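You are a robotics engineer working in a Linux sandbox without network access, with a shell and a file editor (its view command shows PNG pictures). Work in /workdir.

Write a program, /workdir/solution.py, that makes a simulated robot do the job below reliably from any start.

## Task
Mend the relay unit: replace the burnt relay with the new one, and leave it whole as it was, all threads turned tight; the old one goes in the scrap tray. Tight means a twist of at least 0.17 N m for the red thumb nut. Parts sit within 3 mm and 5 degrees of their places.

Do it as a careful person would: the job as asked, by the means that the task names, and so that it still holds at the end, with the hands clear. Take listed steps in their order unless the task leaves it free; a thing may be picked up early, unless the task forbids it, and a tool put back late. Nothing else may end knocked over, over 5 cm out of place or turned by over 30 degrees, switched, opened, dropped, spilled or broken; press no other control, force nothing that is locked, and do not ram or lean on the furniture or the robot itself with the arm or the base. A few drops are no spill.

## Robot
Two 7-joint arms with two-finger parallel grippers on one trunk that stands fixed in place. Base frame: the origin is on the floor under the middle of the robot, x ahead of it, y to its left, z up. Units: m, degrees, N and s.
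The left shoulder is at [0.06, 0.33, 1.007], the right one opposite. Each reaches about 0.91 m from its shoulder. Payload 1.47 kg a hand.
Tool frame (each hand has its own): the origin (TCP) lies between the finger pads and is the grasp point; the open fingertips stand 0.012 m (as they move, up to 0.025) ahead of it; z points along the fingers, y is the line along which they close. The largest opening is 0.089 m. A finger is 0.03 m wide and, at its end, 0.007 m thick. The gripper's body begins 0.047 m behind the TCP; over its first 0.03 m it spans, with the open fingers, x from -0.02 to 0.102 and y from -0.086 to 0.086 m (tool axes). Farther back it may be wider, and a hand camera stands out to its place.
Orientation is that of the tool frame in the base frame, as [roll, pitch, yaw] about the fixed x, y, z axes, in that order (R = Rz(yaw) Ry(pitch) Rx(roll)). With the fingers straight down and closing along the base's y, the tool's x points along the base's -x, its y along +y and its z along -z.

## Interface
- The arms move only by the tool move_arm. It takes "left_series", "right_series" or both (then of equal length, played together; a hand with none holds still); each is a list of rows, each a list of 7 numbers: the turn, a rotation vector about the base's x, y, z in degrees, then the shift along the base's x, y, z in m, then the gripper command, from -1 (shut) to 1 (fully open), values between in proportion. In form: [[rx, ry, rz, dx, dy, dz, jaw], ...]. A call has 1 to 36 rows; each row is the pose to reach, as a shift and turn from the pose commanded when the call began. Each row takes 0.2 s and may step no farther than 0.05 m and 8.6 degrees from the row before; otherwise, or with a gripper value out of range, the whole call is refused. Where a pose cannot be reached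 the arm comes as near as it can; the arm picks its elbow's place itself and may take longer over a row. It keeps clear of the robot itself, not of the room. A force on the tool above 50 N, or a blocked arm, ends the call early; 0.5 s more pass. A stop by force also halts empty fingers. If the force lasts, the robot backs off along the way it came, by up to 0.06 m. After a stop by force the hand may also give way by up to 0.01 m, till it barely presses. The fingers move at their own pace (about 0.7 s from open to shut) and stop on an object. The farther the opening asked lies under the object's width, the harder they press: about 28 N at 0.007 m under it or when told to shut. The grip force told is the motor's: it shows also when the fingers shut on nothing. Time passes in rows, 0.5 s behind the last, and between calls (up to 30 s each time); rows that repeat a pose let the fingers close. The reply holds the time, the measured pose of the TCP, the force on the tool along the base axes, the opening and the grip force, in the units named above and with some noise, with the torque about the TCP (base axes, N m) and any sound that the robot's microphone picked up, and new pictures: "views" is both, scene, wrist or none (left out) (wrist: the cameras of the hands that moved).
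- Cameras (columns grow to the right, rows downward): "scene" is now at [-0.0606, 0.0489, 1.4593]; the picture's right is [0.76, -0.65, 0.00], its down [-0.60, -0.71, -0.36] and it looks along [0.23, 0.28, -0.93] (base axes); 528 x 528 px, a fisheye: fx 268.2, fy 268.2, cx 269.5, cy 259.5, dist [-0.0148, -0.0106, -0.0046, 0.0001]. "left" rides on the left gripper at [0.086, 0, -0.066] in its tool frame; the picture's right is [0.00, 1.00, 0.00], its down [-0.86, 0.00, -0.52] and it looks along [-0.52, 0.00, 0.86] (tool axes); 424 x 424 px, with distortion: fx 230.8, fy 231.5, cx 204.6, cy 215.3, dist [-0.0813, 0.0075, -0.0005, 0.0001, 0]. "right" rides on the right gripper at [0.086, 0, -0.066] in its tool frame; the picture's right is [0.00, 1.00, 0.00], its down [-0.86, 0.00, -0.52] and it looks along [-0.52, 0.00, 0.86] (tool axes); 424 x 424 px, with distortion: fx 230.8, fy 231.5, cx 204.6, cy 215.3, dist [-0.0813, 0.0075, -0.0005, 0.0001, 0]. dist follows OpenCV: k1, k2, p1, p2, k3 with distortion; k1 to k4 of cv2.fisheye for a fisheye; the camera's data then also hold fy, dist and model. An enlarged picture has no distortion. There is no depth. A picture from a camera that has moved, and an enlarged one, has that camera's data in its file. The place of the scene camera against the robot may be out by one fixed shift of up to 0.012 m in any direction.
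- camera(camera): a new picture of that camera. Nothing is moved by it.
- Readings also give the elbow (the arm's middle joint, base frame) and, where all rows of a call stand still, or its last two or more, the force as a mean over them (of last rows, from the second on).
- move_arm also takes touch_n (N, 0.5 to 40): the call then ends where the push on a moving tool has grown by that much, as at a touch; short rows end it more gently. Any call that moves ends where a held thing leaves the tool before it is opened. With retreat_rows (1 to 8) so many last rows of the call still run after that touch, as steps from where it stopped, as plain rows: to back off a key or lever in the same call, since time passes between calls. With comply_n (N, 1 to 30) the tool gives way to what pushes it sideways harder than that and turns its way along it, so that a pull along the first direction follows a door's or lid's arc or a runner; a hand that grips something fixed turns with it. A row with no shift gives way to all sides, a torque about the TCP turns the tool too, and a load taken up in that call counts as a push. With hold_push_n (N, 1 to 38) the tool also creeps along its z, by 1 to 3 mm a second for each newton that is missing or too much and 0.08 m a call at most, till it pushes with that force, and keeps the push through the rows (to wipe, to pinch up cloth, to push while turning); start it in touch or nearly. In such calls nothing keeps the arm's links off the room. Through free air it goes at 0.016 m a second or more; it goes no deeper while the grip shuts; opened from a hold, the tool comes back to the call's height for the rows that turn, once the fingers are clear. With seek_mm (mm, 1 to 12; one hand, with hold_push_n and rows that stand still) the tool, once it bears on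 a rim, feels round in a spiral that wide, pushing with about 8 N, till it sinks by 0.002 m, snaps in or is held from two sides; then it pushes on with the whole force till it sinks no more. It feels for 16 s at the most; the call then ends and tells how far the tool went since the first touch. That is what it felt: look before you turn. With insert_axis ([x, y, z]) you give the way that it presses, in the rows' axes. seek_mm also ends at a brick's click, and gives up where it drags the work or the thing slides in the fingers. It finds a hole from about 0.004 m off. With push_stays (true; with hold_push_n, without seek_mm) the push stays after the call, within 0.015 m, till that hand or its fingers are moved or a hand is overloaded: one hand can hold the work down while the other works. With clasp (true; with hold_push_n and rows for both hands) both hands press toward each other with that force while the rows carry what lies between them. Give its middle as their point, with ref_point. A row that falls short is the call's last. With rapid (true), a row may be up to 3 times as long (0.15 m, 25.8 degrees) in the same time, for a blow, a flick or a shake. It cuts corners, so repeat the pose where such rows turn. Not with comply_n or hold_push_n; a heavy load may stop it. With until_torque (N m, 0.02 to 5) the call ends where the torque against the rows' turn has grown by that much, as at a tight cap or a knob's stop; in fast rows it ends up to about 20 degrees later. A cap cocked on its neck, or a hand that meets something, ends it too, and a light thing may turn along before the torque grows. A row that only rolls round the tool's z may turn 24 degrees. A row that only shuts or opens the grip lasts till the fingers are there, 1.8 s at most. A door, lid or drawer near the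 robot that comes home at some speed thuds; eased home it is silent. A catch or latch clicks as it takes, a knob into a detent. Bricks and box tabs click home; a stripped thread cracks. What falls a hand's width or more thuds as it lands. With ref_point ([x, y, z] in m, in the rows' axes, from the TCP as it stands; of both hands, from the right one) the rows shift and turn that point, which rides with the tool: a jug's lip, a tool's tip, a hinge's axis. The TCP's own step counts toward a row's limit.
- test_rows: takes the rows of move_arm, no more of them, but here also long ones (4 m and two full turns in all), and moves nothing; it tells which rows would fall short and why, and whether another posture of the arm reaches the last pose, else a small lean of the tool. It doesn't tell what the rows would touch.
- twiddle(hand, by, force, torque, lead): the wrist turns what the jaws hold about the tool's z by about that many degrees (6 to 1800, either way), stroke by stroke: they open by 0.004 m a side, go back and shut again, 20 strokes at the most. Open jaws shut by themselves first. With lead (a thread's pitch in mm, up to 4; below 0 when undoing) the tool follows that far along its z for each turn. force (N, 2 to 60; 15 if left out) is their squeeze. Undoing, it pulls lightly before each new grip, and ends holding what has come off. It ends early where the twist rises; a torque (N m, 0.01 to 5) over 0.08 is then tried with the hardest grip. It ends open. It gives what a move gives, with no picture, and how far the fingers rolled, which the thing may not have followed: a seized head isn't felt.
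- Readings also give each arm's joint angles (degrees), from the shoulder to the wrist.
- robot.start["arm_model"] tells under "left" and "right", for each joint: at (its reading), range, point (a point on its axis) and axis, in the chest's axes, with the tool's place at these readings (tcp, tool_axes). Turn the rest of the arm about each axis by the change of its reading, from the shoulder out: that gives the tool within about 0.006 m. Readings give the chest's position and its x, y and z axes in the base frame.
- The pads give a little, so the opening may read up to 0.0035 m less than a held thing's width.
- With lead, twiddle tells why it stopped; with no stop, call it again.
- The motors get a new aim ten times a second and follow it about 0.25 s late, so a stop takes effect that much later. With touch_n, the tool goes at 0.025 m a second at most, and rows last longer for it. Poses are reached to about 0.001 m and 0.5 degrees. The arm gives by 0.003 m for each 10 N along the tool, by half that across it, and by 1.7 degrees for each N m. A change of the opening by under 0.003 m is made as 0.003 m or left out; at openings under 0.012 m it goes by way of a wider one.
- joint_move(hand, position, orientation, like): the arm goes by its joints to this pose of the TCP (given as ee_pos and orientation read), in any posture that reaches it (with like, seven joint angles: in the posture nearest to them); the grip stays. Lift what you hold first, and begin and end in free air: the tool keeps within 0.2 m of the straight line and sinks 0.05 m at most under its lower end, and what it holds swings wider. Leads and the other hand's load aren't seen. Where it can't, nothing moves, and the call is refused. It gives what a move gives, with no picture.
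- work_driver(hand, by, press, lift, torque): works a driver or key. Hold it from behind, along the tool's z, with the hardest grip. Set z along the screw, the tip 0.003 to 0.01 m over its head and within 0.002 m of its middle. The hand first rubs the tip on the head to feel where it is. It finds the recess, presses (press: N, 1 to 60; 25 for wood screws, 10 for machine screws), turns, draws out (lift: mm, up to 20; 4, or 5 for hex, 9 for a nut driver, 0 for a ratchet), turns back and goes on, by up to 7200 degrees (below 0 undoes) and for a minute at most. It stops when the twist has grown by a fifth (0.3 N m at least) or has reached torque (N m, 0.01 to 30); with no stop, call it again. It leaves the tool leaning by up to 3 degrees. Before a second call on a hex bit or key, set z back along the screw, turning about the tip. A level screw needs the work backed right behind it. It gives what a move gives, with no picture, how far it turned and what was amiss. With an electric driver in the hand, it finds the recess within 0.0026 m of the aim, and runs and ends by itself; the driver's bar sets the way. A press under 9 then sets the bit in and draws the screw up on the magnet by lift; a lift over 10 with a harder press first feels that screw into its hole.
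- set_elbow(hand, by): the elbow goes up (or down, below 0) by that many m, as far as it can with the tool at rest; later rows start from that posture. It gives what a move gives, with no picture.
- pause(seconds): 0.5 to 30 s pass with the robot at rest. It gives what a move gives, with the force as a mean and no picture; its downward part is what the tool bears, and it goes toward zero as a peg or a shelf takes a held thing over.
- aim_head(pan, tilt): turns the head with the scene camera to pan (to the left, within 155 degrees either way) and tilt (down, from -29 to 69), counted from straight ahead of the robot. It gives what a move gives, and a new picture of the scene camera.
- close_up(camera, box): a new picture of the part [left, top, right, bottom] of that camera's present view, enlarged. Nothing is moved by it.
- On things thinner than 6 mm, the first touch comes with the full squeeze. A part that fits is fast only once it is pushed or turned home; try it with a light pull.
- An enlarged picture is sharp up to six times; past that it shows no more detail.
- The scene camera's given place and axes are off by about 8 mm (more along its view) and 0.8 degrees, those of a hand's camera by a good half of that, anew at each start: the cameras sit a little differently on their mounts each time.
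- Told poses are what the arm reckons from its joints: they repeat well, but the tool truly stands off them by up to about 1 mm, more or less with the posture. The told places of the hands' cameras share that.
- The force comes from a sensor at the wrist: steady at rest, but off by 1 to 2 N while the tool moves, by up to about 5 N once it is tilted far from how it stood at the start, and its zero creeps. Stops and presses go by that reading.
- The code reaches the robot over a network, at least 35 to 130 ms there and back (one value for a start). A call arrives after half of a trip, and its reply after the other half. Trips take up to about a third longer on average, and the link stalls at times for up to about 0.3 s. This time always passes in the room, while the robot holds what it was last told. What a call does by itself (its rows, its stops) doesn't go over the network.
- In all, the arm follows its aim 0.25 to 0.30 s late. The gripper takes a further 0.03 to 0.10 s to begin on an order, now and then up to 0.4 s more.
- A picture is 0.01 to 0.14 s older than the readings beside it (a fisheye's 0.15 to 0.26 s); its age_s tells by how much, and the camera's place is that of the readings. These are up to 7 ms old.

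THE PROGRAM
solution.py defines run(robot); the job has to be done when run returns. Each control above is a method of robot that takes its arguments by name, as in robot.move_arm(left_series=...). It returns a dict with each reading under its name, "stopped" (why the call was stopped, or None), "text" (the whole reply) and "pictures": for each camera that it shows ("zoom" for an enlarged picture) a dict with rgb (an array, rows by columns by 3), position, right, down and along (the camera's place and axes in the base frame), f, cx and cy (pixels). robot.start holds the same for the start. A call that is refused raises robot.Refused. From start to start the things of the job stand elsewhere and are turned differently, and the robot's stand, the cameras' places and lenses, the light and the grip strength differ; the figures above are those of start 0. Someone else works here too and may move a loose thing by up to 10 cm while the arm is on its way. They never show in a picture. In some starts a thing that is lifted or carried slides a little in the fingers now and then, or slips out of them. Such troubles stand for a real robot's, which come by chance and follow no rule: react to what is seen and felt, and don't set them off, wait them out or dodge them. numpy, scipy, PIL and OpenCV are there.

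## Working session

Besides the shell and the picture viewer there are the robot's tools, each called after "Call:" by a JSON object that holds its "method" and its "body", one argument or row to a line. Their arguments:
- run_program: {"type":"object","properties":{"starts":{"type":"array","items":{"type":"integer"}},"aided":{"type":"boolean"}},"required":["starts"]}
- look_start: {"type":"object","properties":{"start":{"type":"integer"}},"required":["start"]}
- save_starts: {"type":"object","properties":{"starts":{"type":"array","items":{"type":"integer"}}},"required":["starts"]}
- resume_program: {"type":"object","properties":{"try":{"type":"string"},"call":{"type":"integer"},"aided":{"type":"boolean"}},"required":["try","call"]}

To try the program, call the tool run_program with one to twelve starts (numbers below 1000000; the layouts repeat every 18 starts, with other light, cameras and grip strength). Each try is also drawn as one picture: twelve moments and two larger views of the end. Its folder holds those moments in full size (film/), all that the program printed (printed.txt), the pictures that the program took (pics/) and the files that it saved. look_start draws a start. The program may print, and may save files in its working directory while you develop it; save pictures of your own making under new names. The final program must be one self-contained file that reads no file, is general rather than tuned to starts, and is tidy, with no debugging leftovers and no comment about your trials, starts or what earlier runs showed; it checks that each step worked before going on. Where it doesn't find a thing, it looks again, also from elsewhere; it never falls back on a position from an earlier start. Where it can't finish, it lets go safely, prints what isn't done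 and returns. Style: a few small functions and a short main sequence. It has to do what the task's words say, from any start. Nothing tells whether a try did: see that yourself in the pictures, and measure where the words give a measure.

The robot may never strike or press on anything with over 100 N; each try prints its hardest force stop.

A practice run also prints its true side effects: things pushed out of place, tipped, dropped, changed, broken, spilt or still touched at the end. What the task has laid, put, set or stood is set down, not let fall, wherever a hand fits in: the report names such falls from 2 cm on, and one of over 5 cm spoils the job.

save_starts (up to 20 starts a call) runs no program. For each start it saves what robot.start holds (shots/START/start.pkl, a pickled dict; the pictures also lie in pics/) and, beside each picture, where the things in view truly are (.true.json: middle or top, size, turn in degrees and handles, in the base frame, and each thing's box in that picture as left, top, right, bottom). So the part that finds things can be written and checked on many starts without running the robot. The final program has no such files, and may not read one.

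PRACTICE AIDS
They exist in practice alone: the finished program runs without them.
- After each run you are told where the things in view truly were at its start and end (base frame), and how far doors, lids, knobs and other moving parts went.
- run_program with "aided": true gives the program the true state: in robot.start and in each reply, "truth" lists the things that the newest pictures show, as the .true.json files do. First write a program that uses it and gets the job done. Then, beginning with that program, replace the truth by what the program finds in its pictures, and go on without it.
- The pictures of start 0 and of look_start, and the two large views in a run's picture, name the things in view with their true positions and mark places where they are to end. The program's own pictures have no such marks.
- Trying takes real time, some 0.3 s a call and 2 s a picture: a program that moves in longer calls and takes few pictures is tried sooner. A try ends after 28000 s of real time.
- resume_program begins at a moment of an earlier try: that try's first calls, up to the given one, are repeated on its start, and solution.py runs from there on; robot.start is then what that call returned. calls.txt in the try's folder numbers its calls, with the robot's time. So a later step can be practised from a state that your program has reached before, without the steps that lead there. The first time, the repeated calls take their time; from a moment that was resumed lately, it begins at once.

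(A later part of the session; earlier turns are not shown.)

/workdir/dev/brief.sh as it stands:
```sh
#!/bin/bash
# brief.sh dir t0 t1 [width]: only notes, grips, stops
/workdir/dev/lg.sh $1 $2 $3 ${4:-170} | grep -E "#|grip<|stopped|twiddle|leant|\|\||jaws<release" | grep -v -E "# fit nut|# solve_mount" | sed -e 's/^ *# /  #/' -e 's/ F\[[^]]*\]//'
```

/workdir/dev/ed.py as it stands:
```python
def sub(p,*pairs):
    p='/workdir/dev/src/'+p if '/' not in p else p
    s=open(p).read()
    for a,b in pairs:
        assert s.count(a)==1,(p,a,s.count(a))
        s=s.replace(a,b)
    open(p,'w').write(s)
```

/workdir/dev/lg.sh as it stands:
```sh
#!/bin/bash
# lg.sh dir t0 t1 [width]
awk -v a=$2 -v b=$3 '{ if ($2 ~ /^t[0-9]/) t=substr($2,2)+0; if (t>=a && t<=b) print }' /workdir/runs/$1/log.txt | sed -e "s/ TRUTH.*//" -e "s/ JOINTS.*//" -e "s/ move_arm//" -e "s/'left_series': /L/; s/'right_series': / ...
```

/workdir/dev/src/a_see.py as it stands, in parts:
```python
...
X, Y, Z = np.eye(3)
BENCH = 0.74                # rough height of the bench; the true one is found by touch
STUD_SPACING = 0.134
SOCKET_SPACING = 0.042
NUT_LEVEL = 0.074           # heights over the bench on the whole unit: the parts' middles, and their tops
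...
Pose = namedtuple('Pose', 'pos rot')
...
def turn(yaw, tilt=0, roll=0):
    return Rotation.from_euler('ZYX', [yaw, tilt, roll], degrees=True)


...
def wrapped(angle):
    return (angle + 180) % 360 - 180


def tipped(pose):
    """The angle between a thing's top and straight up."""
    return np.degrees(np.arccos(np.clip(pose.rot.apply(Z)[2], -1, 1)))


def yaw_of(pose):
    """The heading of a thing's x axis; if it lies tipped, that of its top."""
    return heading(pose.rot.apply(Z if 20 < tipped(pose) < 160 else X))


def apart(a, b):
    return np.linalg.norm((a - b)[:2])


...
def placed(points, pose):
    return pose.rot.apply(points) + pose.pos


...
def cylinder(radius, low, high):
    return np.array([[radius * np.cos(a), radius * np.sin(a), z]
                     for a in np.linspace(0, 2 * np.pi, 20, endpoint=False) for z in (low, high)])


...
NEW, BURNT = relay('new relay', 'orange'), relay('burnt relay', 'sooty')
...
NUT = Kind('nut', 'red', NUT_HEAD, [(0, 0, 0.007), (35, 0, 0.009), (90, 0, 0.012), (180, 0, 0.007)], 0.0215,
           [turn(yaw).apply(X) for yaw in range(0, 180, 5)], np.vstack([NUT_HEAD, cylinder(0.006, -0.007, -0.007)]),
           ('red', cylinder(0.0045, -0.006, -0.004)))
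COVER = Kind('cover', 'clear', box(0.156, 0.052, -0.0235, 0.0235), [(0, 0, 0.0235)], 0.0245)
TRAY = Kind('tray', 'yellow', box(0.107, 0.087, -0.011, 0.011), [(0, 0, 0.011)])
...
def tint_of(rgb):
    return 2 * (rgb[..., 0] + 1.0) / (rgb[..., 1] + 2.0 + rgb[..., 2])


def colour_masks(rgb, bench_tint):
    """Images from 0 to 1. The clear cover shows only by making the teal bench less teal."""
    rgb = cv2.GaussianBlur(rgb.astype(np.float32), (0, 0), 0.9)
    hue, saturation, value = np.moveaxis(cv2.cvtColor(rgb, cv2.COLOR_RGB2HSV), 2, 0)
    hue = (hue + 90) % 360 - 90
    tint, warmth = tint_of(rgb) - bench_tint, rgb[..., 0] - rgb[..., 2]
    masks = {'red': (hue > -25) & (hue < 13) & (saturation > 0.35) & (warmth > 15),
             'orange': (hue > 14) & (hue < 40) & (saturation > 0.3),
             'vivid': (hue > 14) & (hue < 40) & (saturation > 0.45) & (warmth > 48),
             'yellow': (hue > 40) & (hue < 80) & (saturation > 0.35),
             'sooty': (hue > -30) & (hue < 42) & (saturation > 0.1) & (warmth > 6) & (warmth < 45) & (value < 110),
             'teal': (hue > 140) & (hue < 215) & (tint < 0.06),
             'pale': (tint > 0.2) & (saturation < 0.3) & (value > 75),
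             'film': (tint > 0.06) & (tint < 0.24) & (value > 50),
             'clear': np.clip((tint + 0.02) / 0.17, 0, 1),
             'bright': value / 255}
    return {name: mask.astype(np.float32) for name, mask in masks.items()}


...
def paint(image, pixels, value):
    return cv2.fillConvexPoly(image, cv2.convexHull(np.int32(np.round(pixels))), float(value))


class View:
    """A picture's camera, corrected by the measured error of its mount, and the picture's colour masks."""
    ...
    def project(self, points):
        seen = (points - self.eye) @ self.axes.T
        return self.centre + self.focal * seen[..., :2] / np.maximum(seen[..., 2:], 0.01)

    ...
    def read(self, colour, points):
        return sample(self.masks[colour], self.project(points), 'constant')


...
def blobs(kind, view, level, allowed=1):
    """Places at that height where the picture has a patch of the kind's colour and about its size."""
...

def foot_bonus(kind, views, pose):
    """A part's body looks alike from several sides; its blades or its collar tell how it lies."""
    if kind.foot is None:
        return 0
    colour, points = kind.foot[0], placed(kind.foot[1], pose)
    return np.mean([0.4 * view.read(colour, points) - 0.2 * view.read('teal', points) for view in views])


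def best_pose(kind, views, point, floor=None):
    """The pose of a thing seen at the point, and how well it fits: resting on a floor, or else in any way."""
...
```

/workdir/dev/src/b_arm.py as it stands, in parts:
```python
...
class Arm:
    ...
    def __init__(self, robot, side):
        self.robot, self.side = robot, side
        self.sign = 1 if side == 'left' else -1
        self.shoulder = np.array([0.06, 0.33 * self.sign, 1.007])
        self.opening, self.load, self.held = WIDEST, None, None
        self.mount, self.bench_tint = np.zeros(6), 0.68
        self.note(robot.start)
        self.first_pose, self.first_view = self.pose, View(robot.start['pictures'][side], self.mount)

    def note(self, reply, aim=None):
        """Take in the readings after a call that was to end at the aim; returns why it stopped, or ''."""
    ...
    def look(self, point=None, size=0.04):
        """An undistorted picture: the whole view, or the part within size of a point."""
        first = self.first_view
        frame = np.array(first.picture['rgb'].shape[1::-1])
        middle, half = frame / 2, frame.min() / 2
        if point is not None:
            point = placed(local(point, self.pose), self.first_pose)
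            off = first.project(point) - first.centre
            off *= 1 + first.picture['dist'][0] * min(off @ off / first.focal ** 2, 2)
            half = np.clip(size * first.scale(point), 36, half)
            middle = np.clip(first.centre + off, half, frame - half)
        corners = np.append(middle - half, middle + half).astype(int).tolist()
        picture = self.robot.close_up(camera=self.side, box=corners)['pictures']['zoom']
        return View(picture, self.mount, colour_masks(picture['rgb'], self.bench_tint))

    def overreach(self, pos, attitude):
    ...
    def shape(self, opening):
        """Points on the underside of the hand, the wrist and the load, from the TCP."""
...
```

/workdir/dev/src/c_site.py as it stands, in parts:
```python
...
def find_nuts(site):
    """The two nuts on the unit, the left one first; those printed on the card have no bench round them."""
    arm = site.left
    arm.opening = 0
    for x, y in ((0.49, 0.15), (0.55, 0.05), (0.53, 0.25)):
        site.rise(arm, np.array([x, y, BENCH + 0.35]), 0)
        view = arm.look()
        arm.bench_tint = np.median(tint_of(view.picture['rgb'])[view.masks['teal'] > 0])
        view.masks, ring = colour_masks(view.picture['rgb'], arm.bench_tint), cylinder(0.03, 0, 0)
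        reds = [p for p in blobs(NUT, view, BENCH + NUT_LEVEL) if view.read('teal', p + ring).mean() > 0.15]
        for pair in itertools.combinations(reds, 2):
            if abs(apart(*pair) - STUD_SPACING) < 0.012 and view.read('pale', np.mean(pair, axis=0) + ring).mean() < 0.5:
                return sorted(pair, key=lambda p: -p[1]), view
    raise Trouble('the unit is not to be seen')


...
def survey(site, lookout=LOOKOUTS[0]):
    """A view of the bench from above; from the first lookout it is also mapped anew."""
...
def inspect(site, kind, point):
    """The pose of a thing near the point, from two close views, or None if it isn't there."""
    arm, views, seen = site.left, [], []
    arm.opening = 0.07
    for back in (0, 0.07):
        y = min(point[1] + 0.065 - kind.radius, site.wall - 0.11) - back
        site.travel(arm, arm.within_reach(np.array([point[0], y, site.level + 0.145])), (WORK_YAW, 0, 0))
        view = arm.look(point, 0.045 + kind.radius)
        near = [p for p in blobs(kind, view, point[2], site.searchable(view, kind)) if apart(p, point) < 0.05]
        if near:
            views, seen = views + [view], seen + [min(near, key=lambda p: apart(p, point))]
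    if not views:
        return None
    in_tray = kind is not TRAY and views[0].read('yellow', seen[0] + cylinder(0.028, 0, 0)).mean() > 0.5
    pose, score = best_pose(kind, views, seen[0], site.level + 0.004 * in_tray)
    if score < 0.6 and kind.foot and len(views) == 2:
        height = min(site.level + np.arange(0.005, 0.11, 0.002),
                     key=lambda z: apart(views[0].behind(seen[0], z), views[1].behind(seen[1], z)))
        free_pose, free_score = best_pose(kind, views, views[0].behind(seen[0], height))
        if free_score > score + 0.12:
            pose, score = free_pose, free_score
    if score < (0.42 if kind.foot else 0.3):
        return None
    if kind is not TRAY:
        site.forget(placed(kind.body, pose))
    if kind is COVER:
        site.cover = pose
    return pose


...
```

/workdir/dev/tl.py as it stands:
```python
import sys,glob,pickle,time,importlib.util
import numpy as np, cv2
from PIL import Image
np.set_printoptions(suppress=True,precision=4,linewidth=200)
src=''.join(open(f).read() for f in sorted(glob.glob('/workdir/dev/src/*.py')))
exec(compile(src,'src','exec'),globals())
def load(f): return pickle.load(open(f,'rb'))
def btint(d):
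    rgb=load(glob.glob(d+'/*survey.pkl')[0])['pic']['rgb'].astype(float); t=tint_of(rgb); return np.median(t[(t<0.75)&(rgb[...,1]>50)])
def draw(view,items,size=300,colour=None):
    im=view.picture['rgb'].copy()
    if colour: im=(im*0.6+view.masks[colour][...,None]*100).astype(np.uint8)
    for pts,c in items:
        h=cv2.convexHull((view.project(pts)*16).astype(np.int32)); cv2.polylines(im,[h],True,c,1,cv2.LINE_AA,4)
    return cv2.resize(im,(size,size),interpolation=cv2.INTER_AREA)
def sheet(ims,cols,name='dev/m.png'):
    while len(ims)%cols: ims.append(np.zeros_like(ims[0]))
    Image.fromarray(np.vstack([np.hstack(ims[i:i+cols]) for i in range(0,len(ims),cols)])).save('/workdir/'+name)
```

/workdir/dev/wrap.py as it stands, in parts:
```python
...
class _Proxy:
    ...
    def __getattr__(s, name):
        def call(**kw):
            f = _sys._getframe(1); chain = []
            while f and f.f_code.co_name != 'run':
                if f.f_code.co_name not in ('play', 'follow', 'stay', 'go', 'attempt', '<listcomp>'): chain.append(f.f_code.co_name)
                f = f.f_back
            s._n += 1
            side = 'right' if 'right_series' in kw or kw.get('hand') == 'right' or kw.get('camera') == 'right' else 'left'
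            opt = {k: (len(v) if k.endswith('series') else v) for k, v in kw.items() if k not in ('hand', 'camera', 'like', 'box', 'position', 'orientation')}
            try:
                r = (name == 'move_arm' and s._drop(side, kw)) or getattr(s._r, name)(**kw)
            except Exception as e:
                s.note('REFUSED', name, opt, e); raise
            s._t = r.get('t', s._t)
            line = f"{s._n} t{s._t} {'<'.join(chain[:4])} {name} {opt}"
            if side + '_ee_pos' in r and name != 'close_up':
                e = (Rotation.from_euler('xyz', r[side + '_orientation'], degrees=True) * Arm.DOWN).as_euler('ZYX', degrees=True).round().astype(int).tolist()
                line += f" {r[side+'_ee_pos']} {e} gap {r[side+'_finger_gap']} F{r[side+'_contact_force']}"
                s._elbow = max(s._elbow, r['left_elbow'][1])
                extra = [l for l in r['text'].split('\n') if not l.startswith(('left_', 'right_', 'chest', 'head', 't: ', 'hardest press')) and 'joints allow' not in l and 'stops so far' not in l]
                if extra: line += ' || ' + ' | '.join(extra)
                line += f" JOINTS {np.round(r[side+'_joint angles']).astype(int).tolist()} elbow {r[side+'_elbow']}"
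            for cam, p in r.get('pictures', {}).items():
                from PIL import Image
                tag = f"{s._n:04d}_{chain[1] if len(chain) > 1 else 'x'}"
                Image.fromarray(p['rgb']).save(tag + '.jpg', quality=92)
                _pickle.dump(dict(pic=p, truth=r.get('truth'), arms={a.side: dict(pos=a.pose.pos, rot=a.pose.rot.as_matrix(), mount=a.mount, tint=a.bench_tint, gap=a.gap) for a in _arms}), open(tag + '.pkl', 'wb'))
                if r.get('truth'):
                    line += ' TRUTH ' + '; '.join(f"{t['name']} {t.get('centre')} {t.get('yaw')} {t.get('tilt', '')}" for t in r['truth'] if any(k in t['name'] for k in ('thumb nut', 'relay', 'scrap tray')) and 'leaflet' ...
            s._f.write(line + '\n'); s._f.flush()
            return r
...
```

```bash
cd /workdir; mkdir -p dev/old; cp dev/src/*.py dev/old/; cd dev; python3 - <<'E'
from ed import sub
sub('a_see.py',
('''BENCH = 0.74                # rough height of the bench; the true one is found by touch
''','''BENCH = 0.74                # rough height of the bench; the true one is found by touch
BENCH_COLOUR = np.array([80, 135, 132])
'''),
('''def colour_masks(rgb, bench_tint):
    """Images from 0 to 1. The clear cover shows only by making the teal bench less teal."""
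''','''def white_balance(rgb):
    """The gains that give the bench in a wide picture its true colour."""
    teal = rgb[..., 0] < 0.8 * rgb[..., 1:].min(axis=2)
    return BENCH_COLOUR / np.median(rgb[teal], axis=0) if teal.mean() > 0.05 else 1


def colour_masks(rgb):
    """Images from 0 to 1. The clear cover shows only by making the teal bench less teal."""
'''),
("tint_of(rgb) - bench_tint,","tint_of(rgb) - tint_of(BENCH_COLOUR),"),
("""             'orange': (hue > 14) & (hue < 40) & (saturation > 0.3),
             'vivid': (hue > 14) & (hue < 40) & (saturation > 0.45) & (warmth > 48),
             'yellow': (hue > 40) & (hue < 80) & (saturation > 0.35),
             'sooty': (hue > -30) & (hue < 42) & (saturation > 0.1) & (warmth > 6) & (warmth < 45) & (value < 110),
""","""             'orange': (hue > 14) & (hue < 38) & (saturation > 0.3),
             'vivid': (hue > 14) & (hue < 38) & (saturation > 0.45) & (warmth > 60),
             'yellow': (hue > 38) & (hue < 80) & (saturation > 0.35),
             'sooty': ndimage.binary_fill_holes((hue > 5) & (hue < 38) & (warmth > 5) & (warmth < 60) & (value < 125)),
"""))
sub('b_arm.py',
('''        self.mount, self.bench_tint = np.zeros(6), 0.68
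        self.note(robot.start)
''','''        self.mount, self.gains = np.zeros(6), white_balance(robot.start['pictures'][side]['rgb'])
        self.note(robot.start)
'''),
('''        return View(picture, self.mount, colour_masks(picture['rgb'], self.bench_tint))
''','''        if point is None:
            self.gains = white_balance(picture['rgb'])
        return View(picture, self.mount, colour_masks(self.gains * picture['rgb']))
'''))
sub('c_site.py',
('''        view = arm.look()
        arm.bench_tint = np.median(tint_of(view.picture['rgb'])[view.masks['teal'] > 0])
        view.masks, ring = colour_masks(view.picture['rgb'], arm.bench_tint), cylinder(0.03, 0, 0)
''','''        view, ring = arm.look(), cylinder(0.03, 0, 0)
'''))
sub('/workdir/dev/wrap.py',("tint=a.bench_tint","gains=a.gains"))
E
cat > /workdir/dev/t_x.py <<'E'
from tl import *
import re
def hsv(c): 
    h=cv2.cvtColor(np.float32(c).reshape(-1,1,3),cv2.COLOR_RGB2HSV).reshape(-1,3); h[:,0]=(h[:,0]+90)%360-90; return h
for d in sorted(glob.glob('runs/011_*')+glob.glob('runs/010_*')):
    fs=sorted(glob.glob(d+'/*survey.pkl')+glob.glob(d+'/*find_nuts.pkl'))
    G=np.array([white_balance(load(f)['pic']['rgb']) for f in fs])
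    st=sorted(glob.glob(d+'/pics/000_left.png'))
    g0=white_balance(np.array(Image.open(st[0]).convert('RGB'))) if st else 0
    print(d[5:],len(fs),'G',G[:,1].min().round(2),G[:,1].max().round(2),'R/G',(G[:,0]/G[:,1]).min().round(3),(G[:,0]/G[:,1]).max().round(3),'B/G',(G[:,2]/G[:,1]).min().round(3),(G[:,2]/G[:,1]).max().round(3),'start',np.round(g0,2),end=' ')
    # new relay colours
    L=open(d+'/log.txt').read().split('\n'); out=[]
    for i,l in enumerate(L):
        m=re.search(r'# best_pose new relay -> \(P\(\[([^\]]*)\],yaw (-?\d+),tip (\d+)\),([\d.]+)',l)
        if m and 'look<inspect' in L[i-1] and int(m[3])==0:
            n=int(L[i-1].split()[0]); D=load(f'{d}/{n:04d}_inspect.pkl'); v=View(D['pic'],D['arms']['left']['mount'])
            pose=Pose(np.array(eval(m[1])),turn(int(m[2]))); M=paint(np.zeros(D['pic']['rgb'].shape[:2]),v.project(placed(0.9*NEW.corners,pose)),1)>0
            c=(cv2.GaussianBlur(D['pic']['rgb'].astype(np.float32),(0,0),0.9)*G[0])[M]; h=hsv(c)
            out=[np.percentile(h[:,0],[5,50,95]).round(0),np.percentile(h[:,1],[15,50]).round(2),np.percentile(h[:,2],[15,50]).round(0),np.percentile(c[:,0]-c[:,2],[15,30,50]).round(0)]
    print(*out)
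E
cd /workdir; python3 dev/t_x.py
```

```text
010_start11 22 G 0.97 1.16 R/G 0.959 0.983 B/G 0.985 0.993 start [1.   1.03 1.02] [30. 31. 35.] [0.68 0.75] [108. 149.] [ 80.  86. 108.]
010_start15 40 G 1.18 1.44 R/G 0.981 1.034 B/G 1.006 1.027 start [1.4  1.44 1.45] [30. 31. 37.] [0.68 0.75] [ 93. 132.] [72. 77. 96.]
010_start3 21 G 0.92 1.16 R/G 0.982 1.02 B/G 0.961 0.97 start [1.1  1.11 1.07] [29. 30. 35.] [0.64 0.72] [ 92. 120.] [70. 75. 84.]
010_start5 27 G 1.05 1.31 R/G 0.972 0.994 B/G 1.048 1.061 start [1.29 1.31 1.38] [30. 31. 37.] [0.67 0.74] [ 99. 124.] [79. 82. 89.]
010_start8 25 G 1.01 1.26 R/G 1.003 1.028 B/G 0.91 0.92 start [0.96 0.94 0.87] [29. 31. 36.] [0.67 0.75] [115. 145.] [ 89.  92. 106.]
010_start9 53 G 1.05 1.34 R/G 0.974 1.023 B/G 0.986 1.004 start [1.11 1.12 1.12] [30. 31. 36.] [0.68 0.75] [122. 160.] [ 92.  97. 117.]
011_start18 21 G 0.89 1.22 R/G 1.011 1.046 B/G 0.959 0.969 start [1.03 1.02 0.98] [29. 30. 34.] [0.69 0.74] [ 93. 119.] [72. 77. 87.]
011_start19 21 G 1.38 1.69 R/G 0.925 0.953 B/G 0.989 1.003 start [1.08 1.17 1.17] [29. 30. 35.] [0.7  0.76] [106. 135.] [ 86.  92. 101.]
011_start20 21 G 1.0 1.17 R/G 0.975 1.007 B/G 1.021 1.033 start [1.   1.02 1.05] [29. 30. 34.] [0.7  0.75] [122. 152.] [ 94. 100. 112.]
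011_start22 22 G 0.93 1.15 R/G 1.024 1.056 B/G 0.942 0.953 start [1.16 1.1  1.04] [30. 32. 36.] [0.69 0.75] [125. 148.] [ 92. 102. 110.]
011_start24 21 G 0.96 1.16 R/G 0.98 1.011 B/G 0.962 0.971 start [0.9  0.91 0.88] [31. 32. 37.] [0.64 0.71] [114. 143.] [ 83.  89. 100.]
011_start25 24 G 0.94 1.12 R/G 0.957 0.982 B/G 1.007 1.019 start [0.94 0.96 0.98] [30. 31. 41.] [0.65 0.74] [117. 146.] [ 82.  95. 105.]
011_start28 13 G 0.98 1.14 R/G 0.985 1.014 B/G 1.022 1.037 start [1.27 1.26 1.29] [32. 33. 40.] [0.59 0.66] [ 88. 112.] [64. 70. 73.]
011_start30 13 G 0.91 1.07 R/G 0.981 1.009 B/G 1.027 1.037 start [0.84 0.85 0.88] [30. 32. 35.] [0.67 0.74] [121. 143.] [ 91.  97. 104.]
011_start31 21 G 0.97 1.17 R/G 0.998 1.033 B/G 0.985 0.986 start [1.13 1.12 1.1 ] [28. 30. 33.] [0.7  0.75] [154. 186.] [116. 125. 137.]
011_start32 21 G 1.19 1.52 R/G 1.013 1.055 B/G 0.925 0.941 start [1.31 1.25 1.17] [29. 30. 36.] [0.67 0.73] [102. 130.] [79. 86. 94.]
011_start34 26 G 0.93 1.12 R/G 0.899 0.913 B/G 0.991 1.001 start [0.91 1.   0.99] [30. 32. 38.] [0.64 0.71] [ 87. 120.] [66. 69. 83.]
011_start35 24 G 0.82 0.99 R/G 0.93 0.944 B/G 1.064 1.076 start [0.83 0.89 0.96] [32. 33. 39.] [0.62 0.68] [ 99. 125.] [70. 76. 83.]
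```

```bash
cd /workdir; sed -i 's/hue < 38/hue < 39/g; s/hue > 38/hue > 39/' dev/src/a_see.py; cat > dev/t_reg.py <<'E'
from t_map import *
import re
from multiprocessing import Pool
KINDS={k.name:k for k in (NEW,BURNT,NUT,COVER,TRAY)}
def job(d):
    L=open(d+'/log.txt').read().split('\n'); res=[]; gains=1; pics=[]
    for i,l in enumerate(L):
        m=re.match(r'(\d+) t\S+ look<(\w+)',l)
        if m:
            D=load(f'{d}/{int(m[1]):04d}_{m[2]}.pkl')
            if m[2] in('survey','find_nuts'): gains=white_balance(D['pic']['rgb'])
            pics=pics+[D] if m[2]=='inspect' else []
        m=re.search(r'# best_pose (.*) -> \(P\(\[([^\]]*)\],yaw (-?\d+),tip (\d+)\),([-\d.]+)',l)
        if m and 'look<inspect' in L[i-1]:
            kind=KINDS[m[1]]; pos=np.array(eval(m[2]))
            views=[View(D['pic'],D['arms']['left']['mount'],colour_masks(gains*D['pic']['rgb'])) for D in pics[-2:]]
            near=[p for p in blobs(kind,views[0],pos[2]) if apart(p,pos)<0.04]
            T=[t for t in pics[-1]['truth'] if 'centre' in t and apart(np.array(t['centre']),pos)<0.02 and 'leaflet' not in t['name']] if pics[-1].get('truth') else []
            if not near: res.append((d[5:],i,kind.name,'NO BLOB',m[5])); continue
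            in_tray = kind is not TRAY and views[0].read('yellow', pos + cylinder(0.028, 0, 0)).mean() > 0.5
            pose,score=best_pose(kind,views,min(near,key=lambda p:apart(p,pos)),0.74+0.004*in_tray)
            res.append((d[5:],i,kind.name,float(m[5]),round(score,3),round(apart(pose.pos,pos)*1e3,1),round(wrapped(yaw_of(pose)-int(m[3]))),int(m[4]),round(tipped(pose))))
    return res
if __name__=='__main__':
    R=sum(Pool(8).map(job,sorted(glob.glob('runs/011_*')+glob.glob('runs/010_*'))),[])
    for k in KINDS:
        r=[x for x in R if x[2]==k and len(x)>5]; A=np.array([x[3:6] for x in r])
        print(k,len(r),'old',np.percentile(A[:,0],[0,10,50]),'new',np.percentile(A[:,1],[0,10,50]),'shift',np.percentile(A[:,2],[50,90,100]))
    for x in R:
        if len(x)==5 or x[4]<x[3]-0.08 or x[5]>1.5 or x[7]!=x[8] or (x[2]=='new relay' and abs(x[6])>3): print(x)
E
nproc; time python3 dev/t_reg.py
```

```text
2
new relay 80 old [0.495  0.7004 0.7772] new [0.467  0.6749 0.7555] shift [0.1 0.3 1.1]
burnt relay 35 old [0.2741 0.3261 0.4181] new [0.296  0.3994 0.42  ] shift [4.  7.  9.4]
nut 56 old [0.1457 0.2624 0.8603] new [0.148  0.2435 0.8605] shift [ 0.1   0.95 27.4 ]
cover 27 old [0.4267 0.4472 0.4876] new [0.401  0.4464 0.473 ] shift [ 0.1  21.24 22.  ]
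tray 51 old [0.4443 0.4561 0.5216] new [0.446 0.459 0.519] shift [0.2 2.1 2.7]
('010_start11', 219, 'burnt relay', 0.4059, np.float64(0.429), np.float64(4.5), 0, 90, 90)
('010_start11', 419, 'burnt relay', 0.4293, np.float64(0.414), np.float64(4.6), -1, 90, 90)
('010_start15', 215, 'burnt relay', 0.8077, np.float64(0.405), np.float64(3.7), 180, 0, 90)
('010_start15', 398, 'nut', 0.1457, np.float64(0.233), np.float64(27.4), 36, 90, 180)
('010_start15', 436, 'nut', 0.1482, np.float64(0.148), np.float64(14.3), 90, 90, 90)
('010_start3', 219, 'burnt relay', 0.4613, np.float64(0.425), np.float64(5.0), 0, 90, 90)
('010_start3', 414, 'tray', 0.4748, np.float64(0.469), np.float64(2.7), 1, 0, 0)
('010_start3', 419, 'burnt relay', 0.4471, np.float64(0.42), np.float64(5.2), 0, 90, 90)
('010_start5', 242, 'burnt relay', 0.7549, np.float64(0.417), np.float64(3.8), 90, 0, 90)
('010_start5', 379, 'cover', 0.6029, np.float64(0.463), np.float64(21.6), 0, 0, 0)
('010_start5', 519, 'cover', 0.6097, np.float64(0.473), np.float64(21.3), 0, 0, 0)
('010_start5', 589, 'cover', 0.6029, np.float64(0.467), np.float64(22.0), 0, 0, 0)
('010_start5', 624, 'cover', 0.6037, np.float64(0.47), np.float64(21.2), 0, 0, 0)
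('010_start5', 659, 'cover', 0.6124, np.float64(0.468), np.float64(21.1), 0, 0, 0)
('010_start8', 244, 'burnt relay', 0.7991, np.float64(0.42), np.float64(3.6), 179, 0, 90)
('010_start8', 503, 'burnt relay', 0.8084, np.float64(0.421), np.float64(3.6), 89, 0, 90)
('010_start9', 217, 'tray', 0.4848, np.float64(0.491), np.float64(2.6), 180, 0, 0)
('010_start9', 222, 'burnt relay', 0.3025, np.float64(0.426), np.float64(5.3), 0, 90, 90)
('010_start9', 565, 'nut', 0.3331, np.float64(0.165), np.float64(19.0), 75, 90, 90)
('010_start9', 621, 'nut', 0.3483, np.float64(0.189), np.float64(9.9), -133, 90, 90)
('010_start9', 677, 'nut', 0.3301, np.float64(0.164), np.float64(18.8), 77, 90, 90)
('011_start19', 216, 'burnt relay', 0.8444, np.float64(0.431), np.float64(5.2), 90, 0, 90)
('011_start19', 415, 'burnt relay', 0.8512, np.float64(0.428), np.float64(5.2), 89, 0, 90)
('011_start20', 194, 'tray', 0.5139, np.float64(0.454), np.float64(2.2), 0, 0, 0)
('011_start20', 214, 'tray', 0.5314, np.float64(0.468), np.float64(2.2), 0, 0, 0)
('011_start20', 219, 'burnt relay', 0.4408, np.float64(0.418), np.float64(3.0), -1, 90, 90)
('011_start20', 414, 'tray', 0.5204, np.float64(0.452), np.float64(2.3), -1, 0, 0)
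('011_start20', 419, 'burnt relay', 0.4238, np.float64(0.821), np.float64(6.5), -90, 90, 0)
('011_start22', 249, 'burnt relay', 0.5133, np.float64(0.415), np.float64(6.7), -89, 90, 90)
('011_start22', 450, 'burnt relay', 0.4072, np.float64(0.425), np.float64(8.6), 90, 90, 90)
('011_start24', 42, 'new relay', 0.6747, np.float64(0.592), np.float64(0.4), -1, 90, 90)
('011_start24', 225, 'burnt relay', 0.797, np.float64(0.413), np.float64(4.5), 180, 0, 90)
('011_start24', 426, 'burnt relay', 0.8155, np.float64(0.415), np.float64(4.5), 90, 0, 90)
('011_start25', 220, 'burnt relay', 0.4181, np.float64(0.399), np.float64(4.0), -1, 90, 90)
('011_start25', 454, 'burnt relay', 0.4112, np.float64(0.4), np.float64(3.6), 0, 90, 90)
('011_start28', 218, 'burnt relay', 0.5184, np.float64(0.32), np.float64(5.7), -90, 90, 90)
('011_start28', 229, 'new relay', 0.655, np.float64(0.543), np.float64(0.3), 0, 0, 0)
('011_start30', 217, 'burnt relay', 0.3251, np.float64(0.425), np.float64(3.4), -1, 90, 90)
('011_start31', 217, 'burnt relay', 0.37, np.float64(0.426), np.float64(3.3), -1, 90, 90)
('011_start31', 417, 'burnt relay', 0.3486, np.float64(0.812), np.float64(7.2), 179, 90, 0)
('011_start32', 216, 'burnt relay', 0.4054, np.float64(0.416), np.float64(9.4), 90, 90, 90)
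('011_start32', 420, 'burnt relay', 0.7947, np.float64(0.423), np.float64(4.4), 180, 0, 90)
('011_start34', 160, 'new relay', 0.8091, np.float64(0.675), np.float64(0.1), 1, 0, 0)
('011_start34', 285, 'burnt relay', 0.3495, np.float64(0.42), np.float64(3.6), 0, 90, 90)
('011_start34', 296, 'new relay', 0.828, np.float64(0.674), np.float64(0.0), 1, 0, 0)
('011_start34', 485, 'burnt relay', 0.3692, np.float64(0.432), np.float64(3.2), 0, 90, 90)
('011_start34', 496, 'burnt relay', 0.5456, np.float64(0.296), np.float64(8.7), -90, 180, 90)
('011_start34', 518, 'burnt relay', 0.3463, np.float64(0.419), np.float64(3.4), 0, 90, 90)
('011_start35', 91, 'new relay', 0.8166, np.float64(0.684), np.float64(0.3), 1, 0, 0)
('011_start35', 216, 'burnt relay', 0.3388, np.float64(0.424), np.float64(3.6), -1, 90, 90)
('011_start35', 227, 'burnt relay', 'NO BLOB', '0.4386')
('011_start35', 251, 'burnt relay', 0.3275, np.float64(0.429), np.float64(3.7), -1, 90, 90)
('011_start35', 262, 'new relay', 0.8085, np.float64(0.657), np.float64(0.3), 1, 0, 0)
('011_start35', 466, 'tray', 0.4999, np.float64(0.579), np.float64(2.1), 0, 0, 0)
('011_start35', 471, 'burnt relay', 0.3175, np.float64(0.424), np.float64(3.4), -1, 90, 90)
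real	1m9.171s
user	2m8.184s
sys	0m0.764s
```

```bash
cd /workdir/dev; python3 - <<'E'
from ed import sub
sub('a_see.py',
("'orange': (hue > 14) & (hue < 39)","'orange': (hue > 14) & (hue < 41)"),
('''def foot_bonus(kind, views, pose):
    """A part's body looks alike from several sides; its blades or its collar tell how it lies."""
    if kind.foot is None:
''','''def over_tray(view, point):
    return view.read('yellow', point + cylinder(0.028, 0, 0)).mean() > 0.5


def foot_bonus(kind, views, pose):
    """A part's body looks alike from several sides; its blades or its collar tell how it lies."""
    if kind.foot is None or over_tray(views[0], pose.pos):
'''))
sub('c_site.py',
('''    in_tray = kind is not TRAY and views[0].read('yellow', seen[0] + cylinder(0.028, 0, 0)).mean() > 0.5
    pose, score = best_pose(kind, views, seen[0], site.level + 0.004 * in_tray)
''','''    floor = site.level + 0.004 * (kind is not TRAY and over_tray(views[0], seen[0]))
    pose, score = best_pose(kind, views, seen[0], floor)
'''))
sub('/workdir/dev/t_reg.py',("round(tipped(pose))))","round(tipped(pose)),[(t['name'][:9],(np.array(t['centre'])-pose.pos).round(4).tolist()) for t in T]))"),("round(score,3),round(apart(pose.pos,pos)*1e3,1)","float(round(score,3)),float(round(apart(pose.pos,pos)*1e3,1))"),("pos)<0.02 and","pos)<0.04 and"),("x[5]>1.5 or x[7]!=x[8] or","(x[2]!='burnt relay' and x[5]>1.5) or (x[2]=='burnt relay' and x[4]<0.7) or"))
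E
cd ..;  python3 dev/t_reg.py
```

```text
new relay 80 old [0.495  0.7004 0.7772] new [0.573  0.708  0.7685] shift [0.1 0.3 1.1]
burnt relay 35 old [0.2741 0.3261 0.4181] new [0.296  0.6886 0.752 ] shift [6.9  8.16 9.3 ]
nut 56 old [0.1457 0.2624 0.8603] new [0.148  0.2435 0.8605] shift [ 0.1   0.95 27.4 ]
cover 27 old [0.4267 0.4472 0.4876] new [0.401  0.4464 0.473 ] shift [ 0.1  21.24 22.  ]
tray 51 old [0.4443 0.4561 0.5216] new [0.446 0.459 0.519] shift [0.2 2.1 2.7]
('010_start15', 398, 'nut', 0.1457, 0.233, 27.4, 36, 90, 180, [('relay', [0.0002, -0.0149, 0.035]), ('red thumb', [0.0112, 0.0061, 0.069])])
('010_start15', 436, 'nut', 0.1482, 0.148, 14.3, 90, 90, 90, [('relay', [-0.0137, -0.0397, 0.03]), ('red thumb', [-0.0027, -0.0177, 0.064])])
('010_start3', 414, 'tray', 0.4748, 0.469, 2.7, 1, 0, 0, [('burnt rel', [-0.0003, -0.0007, 0.011]), ('scrap tra', [-0.0013, -0.0017, 0.0])])
('010_start5', 242, 'burnt relay', 0.7549, 0.662, 0.2, 0, 0, 0, [('burnt rel', [0.0005, -0.0009, -0.0065]), ('scrap tra', [-0.0015, -0.0009, -0.0175])])
('010_start5', 379, 'cover', 0.6029, 0.463, 21.6, 0, 0, 0, [('clear rel', [0.0012, -0.0216, 0.0005])])
('010_start5', 519, 'cover', 0.6097, 0.473, 21.3, 0, 0, 0, [('clear rel', [0.0013, -0.0216, 0.0005])])
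('010_start5', 589, 'cover', 0.6029, 0.467, 22.0, 0, 0, 0, [('clear rel', [0.0013, -0.022, 0.0005])])
('010_start5', 624, 'cover', 0.6037, 0.47, 21.2, 0, 0, 0, [('clear rel', [0.0013, -0.0212, 0.0005])])
('010_start5', 659, 'cover', 0.6124, 0.468, 21.1, 0, 0, 0, [('clear rel', [0.0011, -0.0213, 0.0005])])
('010_start9', 217, 'tray', 0.4848, 0.491, 2.6, 180, 0, 0, [('burnt rel', [-0.0011, 0.0001, 0.011]), ('scrap tra', [-0.0001, -0.0009, 0.0])])
('010_start9', 565, 'nut', 0.3331, 0.165, 19.0, 75, 90, 90, [('relay', [-0.0131, -0.0292, 0.03]), ('red thumb', [-0.0101, -0.0492, 0.062]), ('red thumb', [-0.0151, -0.0142, 0.065])])
('010_start9', 621, 'nut', 0.3483, 0.189, 9.9, -133, 90, 90, [('relay', [-0.0103, -0.0192, 0.03]), ('red thumb', [-0.0073, -0.0392, 0.062]), ('red thumb', [-0.0123, -0.0042, 0.065])])
('010_start9', 677, 'nut', 0.3301, 0.164, 18.8, 77, 90, 90, [('relay', [-0.0132, -0.0287, 0.03]), ('red thumb', [-0.0102, -0.0487, 0.062]), ('red thumb', [-0.0152, -0.0137, 0.065])])
('011_start19', 216, 'burnt relay', 0.8444, 0.764, 0.2, -90, 0, 0, [('burnt rel', [-0.0002, -0.0004, -0.0065]), ('scrap tra', [-0.0022, -0.0004, -0.0175])])
('011_start20', 194, 'tray', 0.5139, 0.454, 2.2, 0, 0, 0, [('scrap tra', [-0.0039, -0.0025, 0.0])])
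('011_start20', 214, 'tray', 0.5314, 0.468, 2.2, 0, 0, 0, [('burnt rel', [-0.002, -0.0014, 0.011]), ('scrap tra', [-0.004, -0.0024, 0.0])])
('011_start20', 414, 'tray', 0.5204, 0.452, 2.3, -1, 0, 0, [('burnt rel', [-0.002, -0.0015, 0.011]), ('scrap tra', [-0.004, -0.0025, 0.0])])
('011_start22', 249, 'burnt relay', 0.5133, 0.685, 9.3, 91, 90, 0, [('burnt rel', [0.0002, 0.0, -0.0065]), ('scrap tra', [-0.0008, -0.001, -0.0175])])
('011_start28', 218, 'burnt relay', 0.5184, 0.619, 7.6, 90, 90, 0, [('burnt rel', [-0.0009, 0.0006, -0.0065]), ('scrap tra', [-0.0029, 0.0006, -0.0175])])
('011_start32', 216, 'burnt relay', 0.4054, 0.694, 5.5, 0, 90, 0, [('burnt rel', [0.0011, 0.0006, -0.0065]), ('scrap tra', [0.0001, -0.0004, -0.0175])])
('011_start34', 296, 'new relay', 0.828, 0.743, 0.1, 1, 0, 0, [('relay', [-0.0, -0.0017, -0.0065])])
('011_start34', 496, 'burnt relay', 0.5456, 0.296, 8.7, -90, 180, 90, [('clear rel', [-0.0026, -0.0166, 0.029]), ('relay', [-0.0026, 0.0264, 0.028]), ('relay', [-0.0026, -0.0156, 0.027])])
('011_start35', 227, 'burnt relay', 'NO BLOB', '0.4386')
('011_start35', 466, 'tray', 0.4999, 0.579, 2.1, 0, 0, 0, [('burnt rel', [0.0014, 0.0003, 0.011]), ('scrap tra', [-0.0006, 0.0003, 0.0])])
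('011_start35', 471, 'burnt relay', 0.3175, 0.699, 7.2, -90, 90, 0, [('burnt rel', [-0.0013, 0.0007, -0.0065]), ('scrap tra', [-0.0033, 0.0007, -0.0175])])
```

```bash
cd /workdir; sed -n 370,382p runs/010_start5/log.txt | cut -c1-150; dev/brief.sh 011_start32 730 830 250; cat > dev/t_x.py <<'E'
from tl import *
import re
ims=[]
for d in ['runs/010_start5','runs/011_start32','runs/011_start35']:
    L=open(d+'/log.txt').read().split('\n'); gains=1; pics=[]
    for i,l in enumerate(L):
        m=re.match(r'(\d+) t\S+ look<(\w+)',l)
        if m:
            D=load(f'{d}/{int(m[1]):04d}_{m[2]}.pkl')
            if m[2] in('survey','find_nuts'): gains=white_balance(D['pic']['rgb'])
            pics=pics+[D] if m[2]=='inspect' else []
        m=re.search(r'# best_pose cover -> \(P\(\[([^\]]*)\],yaw (-?\d+),tip (\d+)\),([-\d.]+)',l)
        if m:
            pos=np.array(eval(m[1])); views=[View(D['pic'],D['arms']['left']['mount'],colour_masks(gains*D['pic']['rgb'])) for D in pics[-2:]]
            near=blobs(COVER,views[0],pos[2]); pose,score=best_pose(COVER,views,min(near,key=lambda p:apart(p,pos)),0.74)
            print(pos,pose.pos,score,[t['centre'] for t in pics[-1]['truth'] if 'clear' in t['name']])
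            for v in views: ims+=[draw(v,[(placed(COVER.corners,pose),(255,0,0))],330),cv2.resize(np.uint8(np.dstack([v.masks['clear']]*3)*255),(330,330))]
            break
sheet(ims,4)
E
python3 dev/t_x.py
```

```text
317 t960.1 swing<travel<inspect<find move_arm {'left_series': 1} [0.4803, 0.1507, 1.0897] [0, 0, 0] gap 0.0701 F[-0.3, 0.5, 0.2] JOINTS [41, -5, -17, 
318 t962.8 swing<travel<inspect<find joint_move {} [0.4995, 0.0999, 0.8996] [90, 0, 0] gap 0.0701 F[0.3, 0.1, 0.5] JOINTS [24, 9, 4, 117, -1, 54, -62]
319 t965.1 travel<inspect<find<make_ready move_arm {'left_series': 8} [0.405, 0.1889, 0.8843] [90, 0, 0] gap 0.0701 F[0.1, 0.1, 0.5] JOINTS [21, -12, 
320 t965.1 look<inspect<find<make_ready close_up {} TRUTH clear relay cover [0.43, -0.084, 0.764] -88.0 0; relay [0.55, 0.142, 0.782] -90.0 0; relay [
321 t967.1 travel<inspect<find<make_ready move_arm {'left_series': 6} [0.4049, 0.1188, 0.8845] [90, 0, 0] gap 0.0701 F[0.1, 0.4, 0.4] JOINTS [25, -6, 
322 t967.1 look<inspect<find<make_ready close_up {} TRUTH clear relay cover [0.43, -0.084, 0.764] -88.0 0; relay [0.55, 0.142, 0.782] -90.0 0; relay [
323 t969.5 travel<inspect<find<make_ready move_arm {'left_series': 8} [0.421, -0.0058, 0.8843] [90, 0, 0] gap 0.0701 F[0.0, 0.5, 0.2] JOINTS [31, 10, 
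324 t969.5 look<inspect<find<make_ready close_up {} TRUTH clear relay cover [0.43, -0.084, 0.764] -88.0 0; relay [0.55, 0.142, 0.782] -90.0 0; relay [
325 t972.0 travel<inspect<find<make_ready move_arm {'left_series': 8} [0.421, -0.0759, 0.9626] [90, 0, 0] gap 0.0701 F[-0.1, 0.3, 0.3] JOINTS [35, 15,
326 t972.0 look<inspect<find<make_ready close_up {} TRUTH clear relay cover [0.43, -0.084, 0.764] -88.0 0; relay [0.55, 0.142, 0.782] -90.0 0; relay [
      # best_pose cover -> (P([0.4296, -0.084, 0.7632],yaw 92,tip 0),0.6029)
      # plan_grasp cover -> None
      # plan_grasp cover -> G(right,[-13.5, 1.4, 32.7],[-43.0, -5.0, 19.0],0.089)
218 t737.4 feel<feel_top<put_cover_on {L32,touch_n: 2} [0.5993,0.1497,0.824] [90,0,0] gap 0.0 || stopped in row 27 touch
  #feel_top  -> 0.0598
  #best_pose cover -> (P([0.4186,0.2191,0.7632],yaw 90,tip 0),0.4830)
  #plan_grasp cover -> G(left,[0.0,0.0,24.5],[90.0,0.0,0.0],0.070)
  #fit cover -> (P([0.4187,0.2249,0.7632],yaw 90,tip 0),0.5297)
233 t759.0 jaws<grip<take<pick {L1} [0.4184,0.225,0.7881] [90,0,0] gap 0.052
  #bring cover -> 0.8081
237 t767.4 feel<seat<put_cover_on {L14,touch_n: 3} [0.5995,0.15,0.8573] [90,0,0] gap 0.052 || stopped in row 8 touch
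238 t773.5 seat<put_cover_on {L5,hold_push_n: 8,seek_mm: 4} [0.5983,0.1522,0.8269] [91,2,0] gap 0.052 || the left tool went since the first touch: [-0.0017,0.0039,-0.0296] | stopped in row 5: it sank and bears again,or is held from two
239 t781.3 seat<put_cover_on {L5,hold_push_n: 8,seek_mm: 4} [0.6,0.1557,0.8147] [90,2,0] gap 0.052 || the left tool went since the first touch: [0.0011,0.0033,-0.012] | stopped in row 5: it sank and bears again,or is held from two sid
240 t798.5 seat<put_cover_on {L5,hold_push_n: 8,seek_mm: 4} [0.6001,0.1556,0.8134] [89,6,0] gap 0.0524 || the left tool went since the first touch: [-0.0004,0.0003,-0.0012]
  #seat  -> False
  #PRINT the cover does not go over the studs; looking again
241 t799.8 feel<let_go {L4,touch_n: 8} [0.6001,0.1557,0.8135] [89,6,0] gap 0.0524 || stopped in row 3 touch
242 t800.7 jaws<release<let_go {L1} [0.6,0.1557,0.8134] [89,6,0] gap 0.0643
246 t810.3 feel<feel_top<put_cover_on {L32,touch_n: 2} [0.5993,0.1498,0.831] [90,0,0] gap 0.0 || stopped in row 20 touch
  #feel_top  -> 0.0668
  #nut_rise  -> None
[0.4189 0.3072 0.7632] [0.4189 0.3072 0.7635] 0.4729959810537177 [[0.419, 0.3, 0.764]]
[0.4186 0.2191 0.7632] [0.4186 0.219  0.7635] 0.5155992816158784 [[0.419, 0.22, 0.764]]
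[0.4315 0.2453 0.7631] [0.4315 0.2453 0.7635] 0.5008318230850991 [[0.43, 0.24, 0.764]]
```

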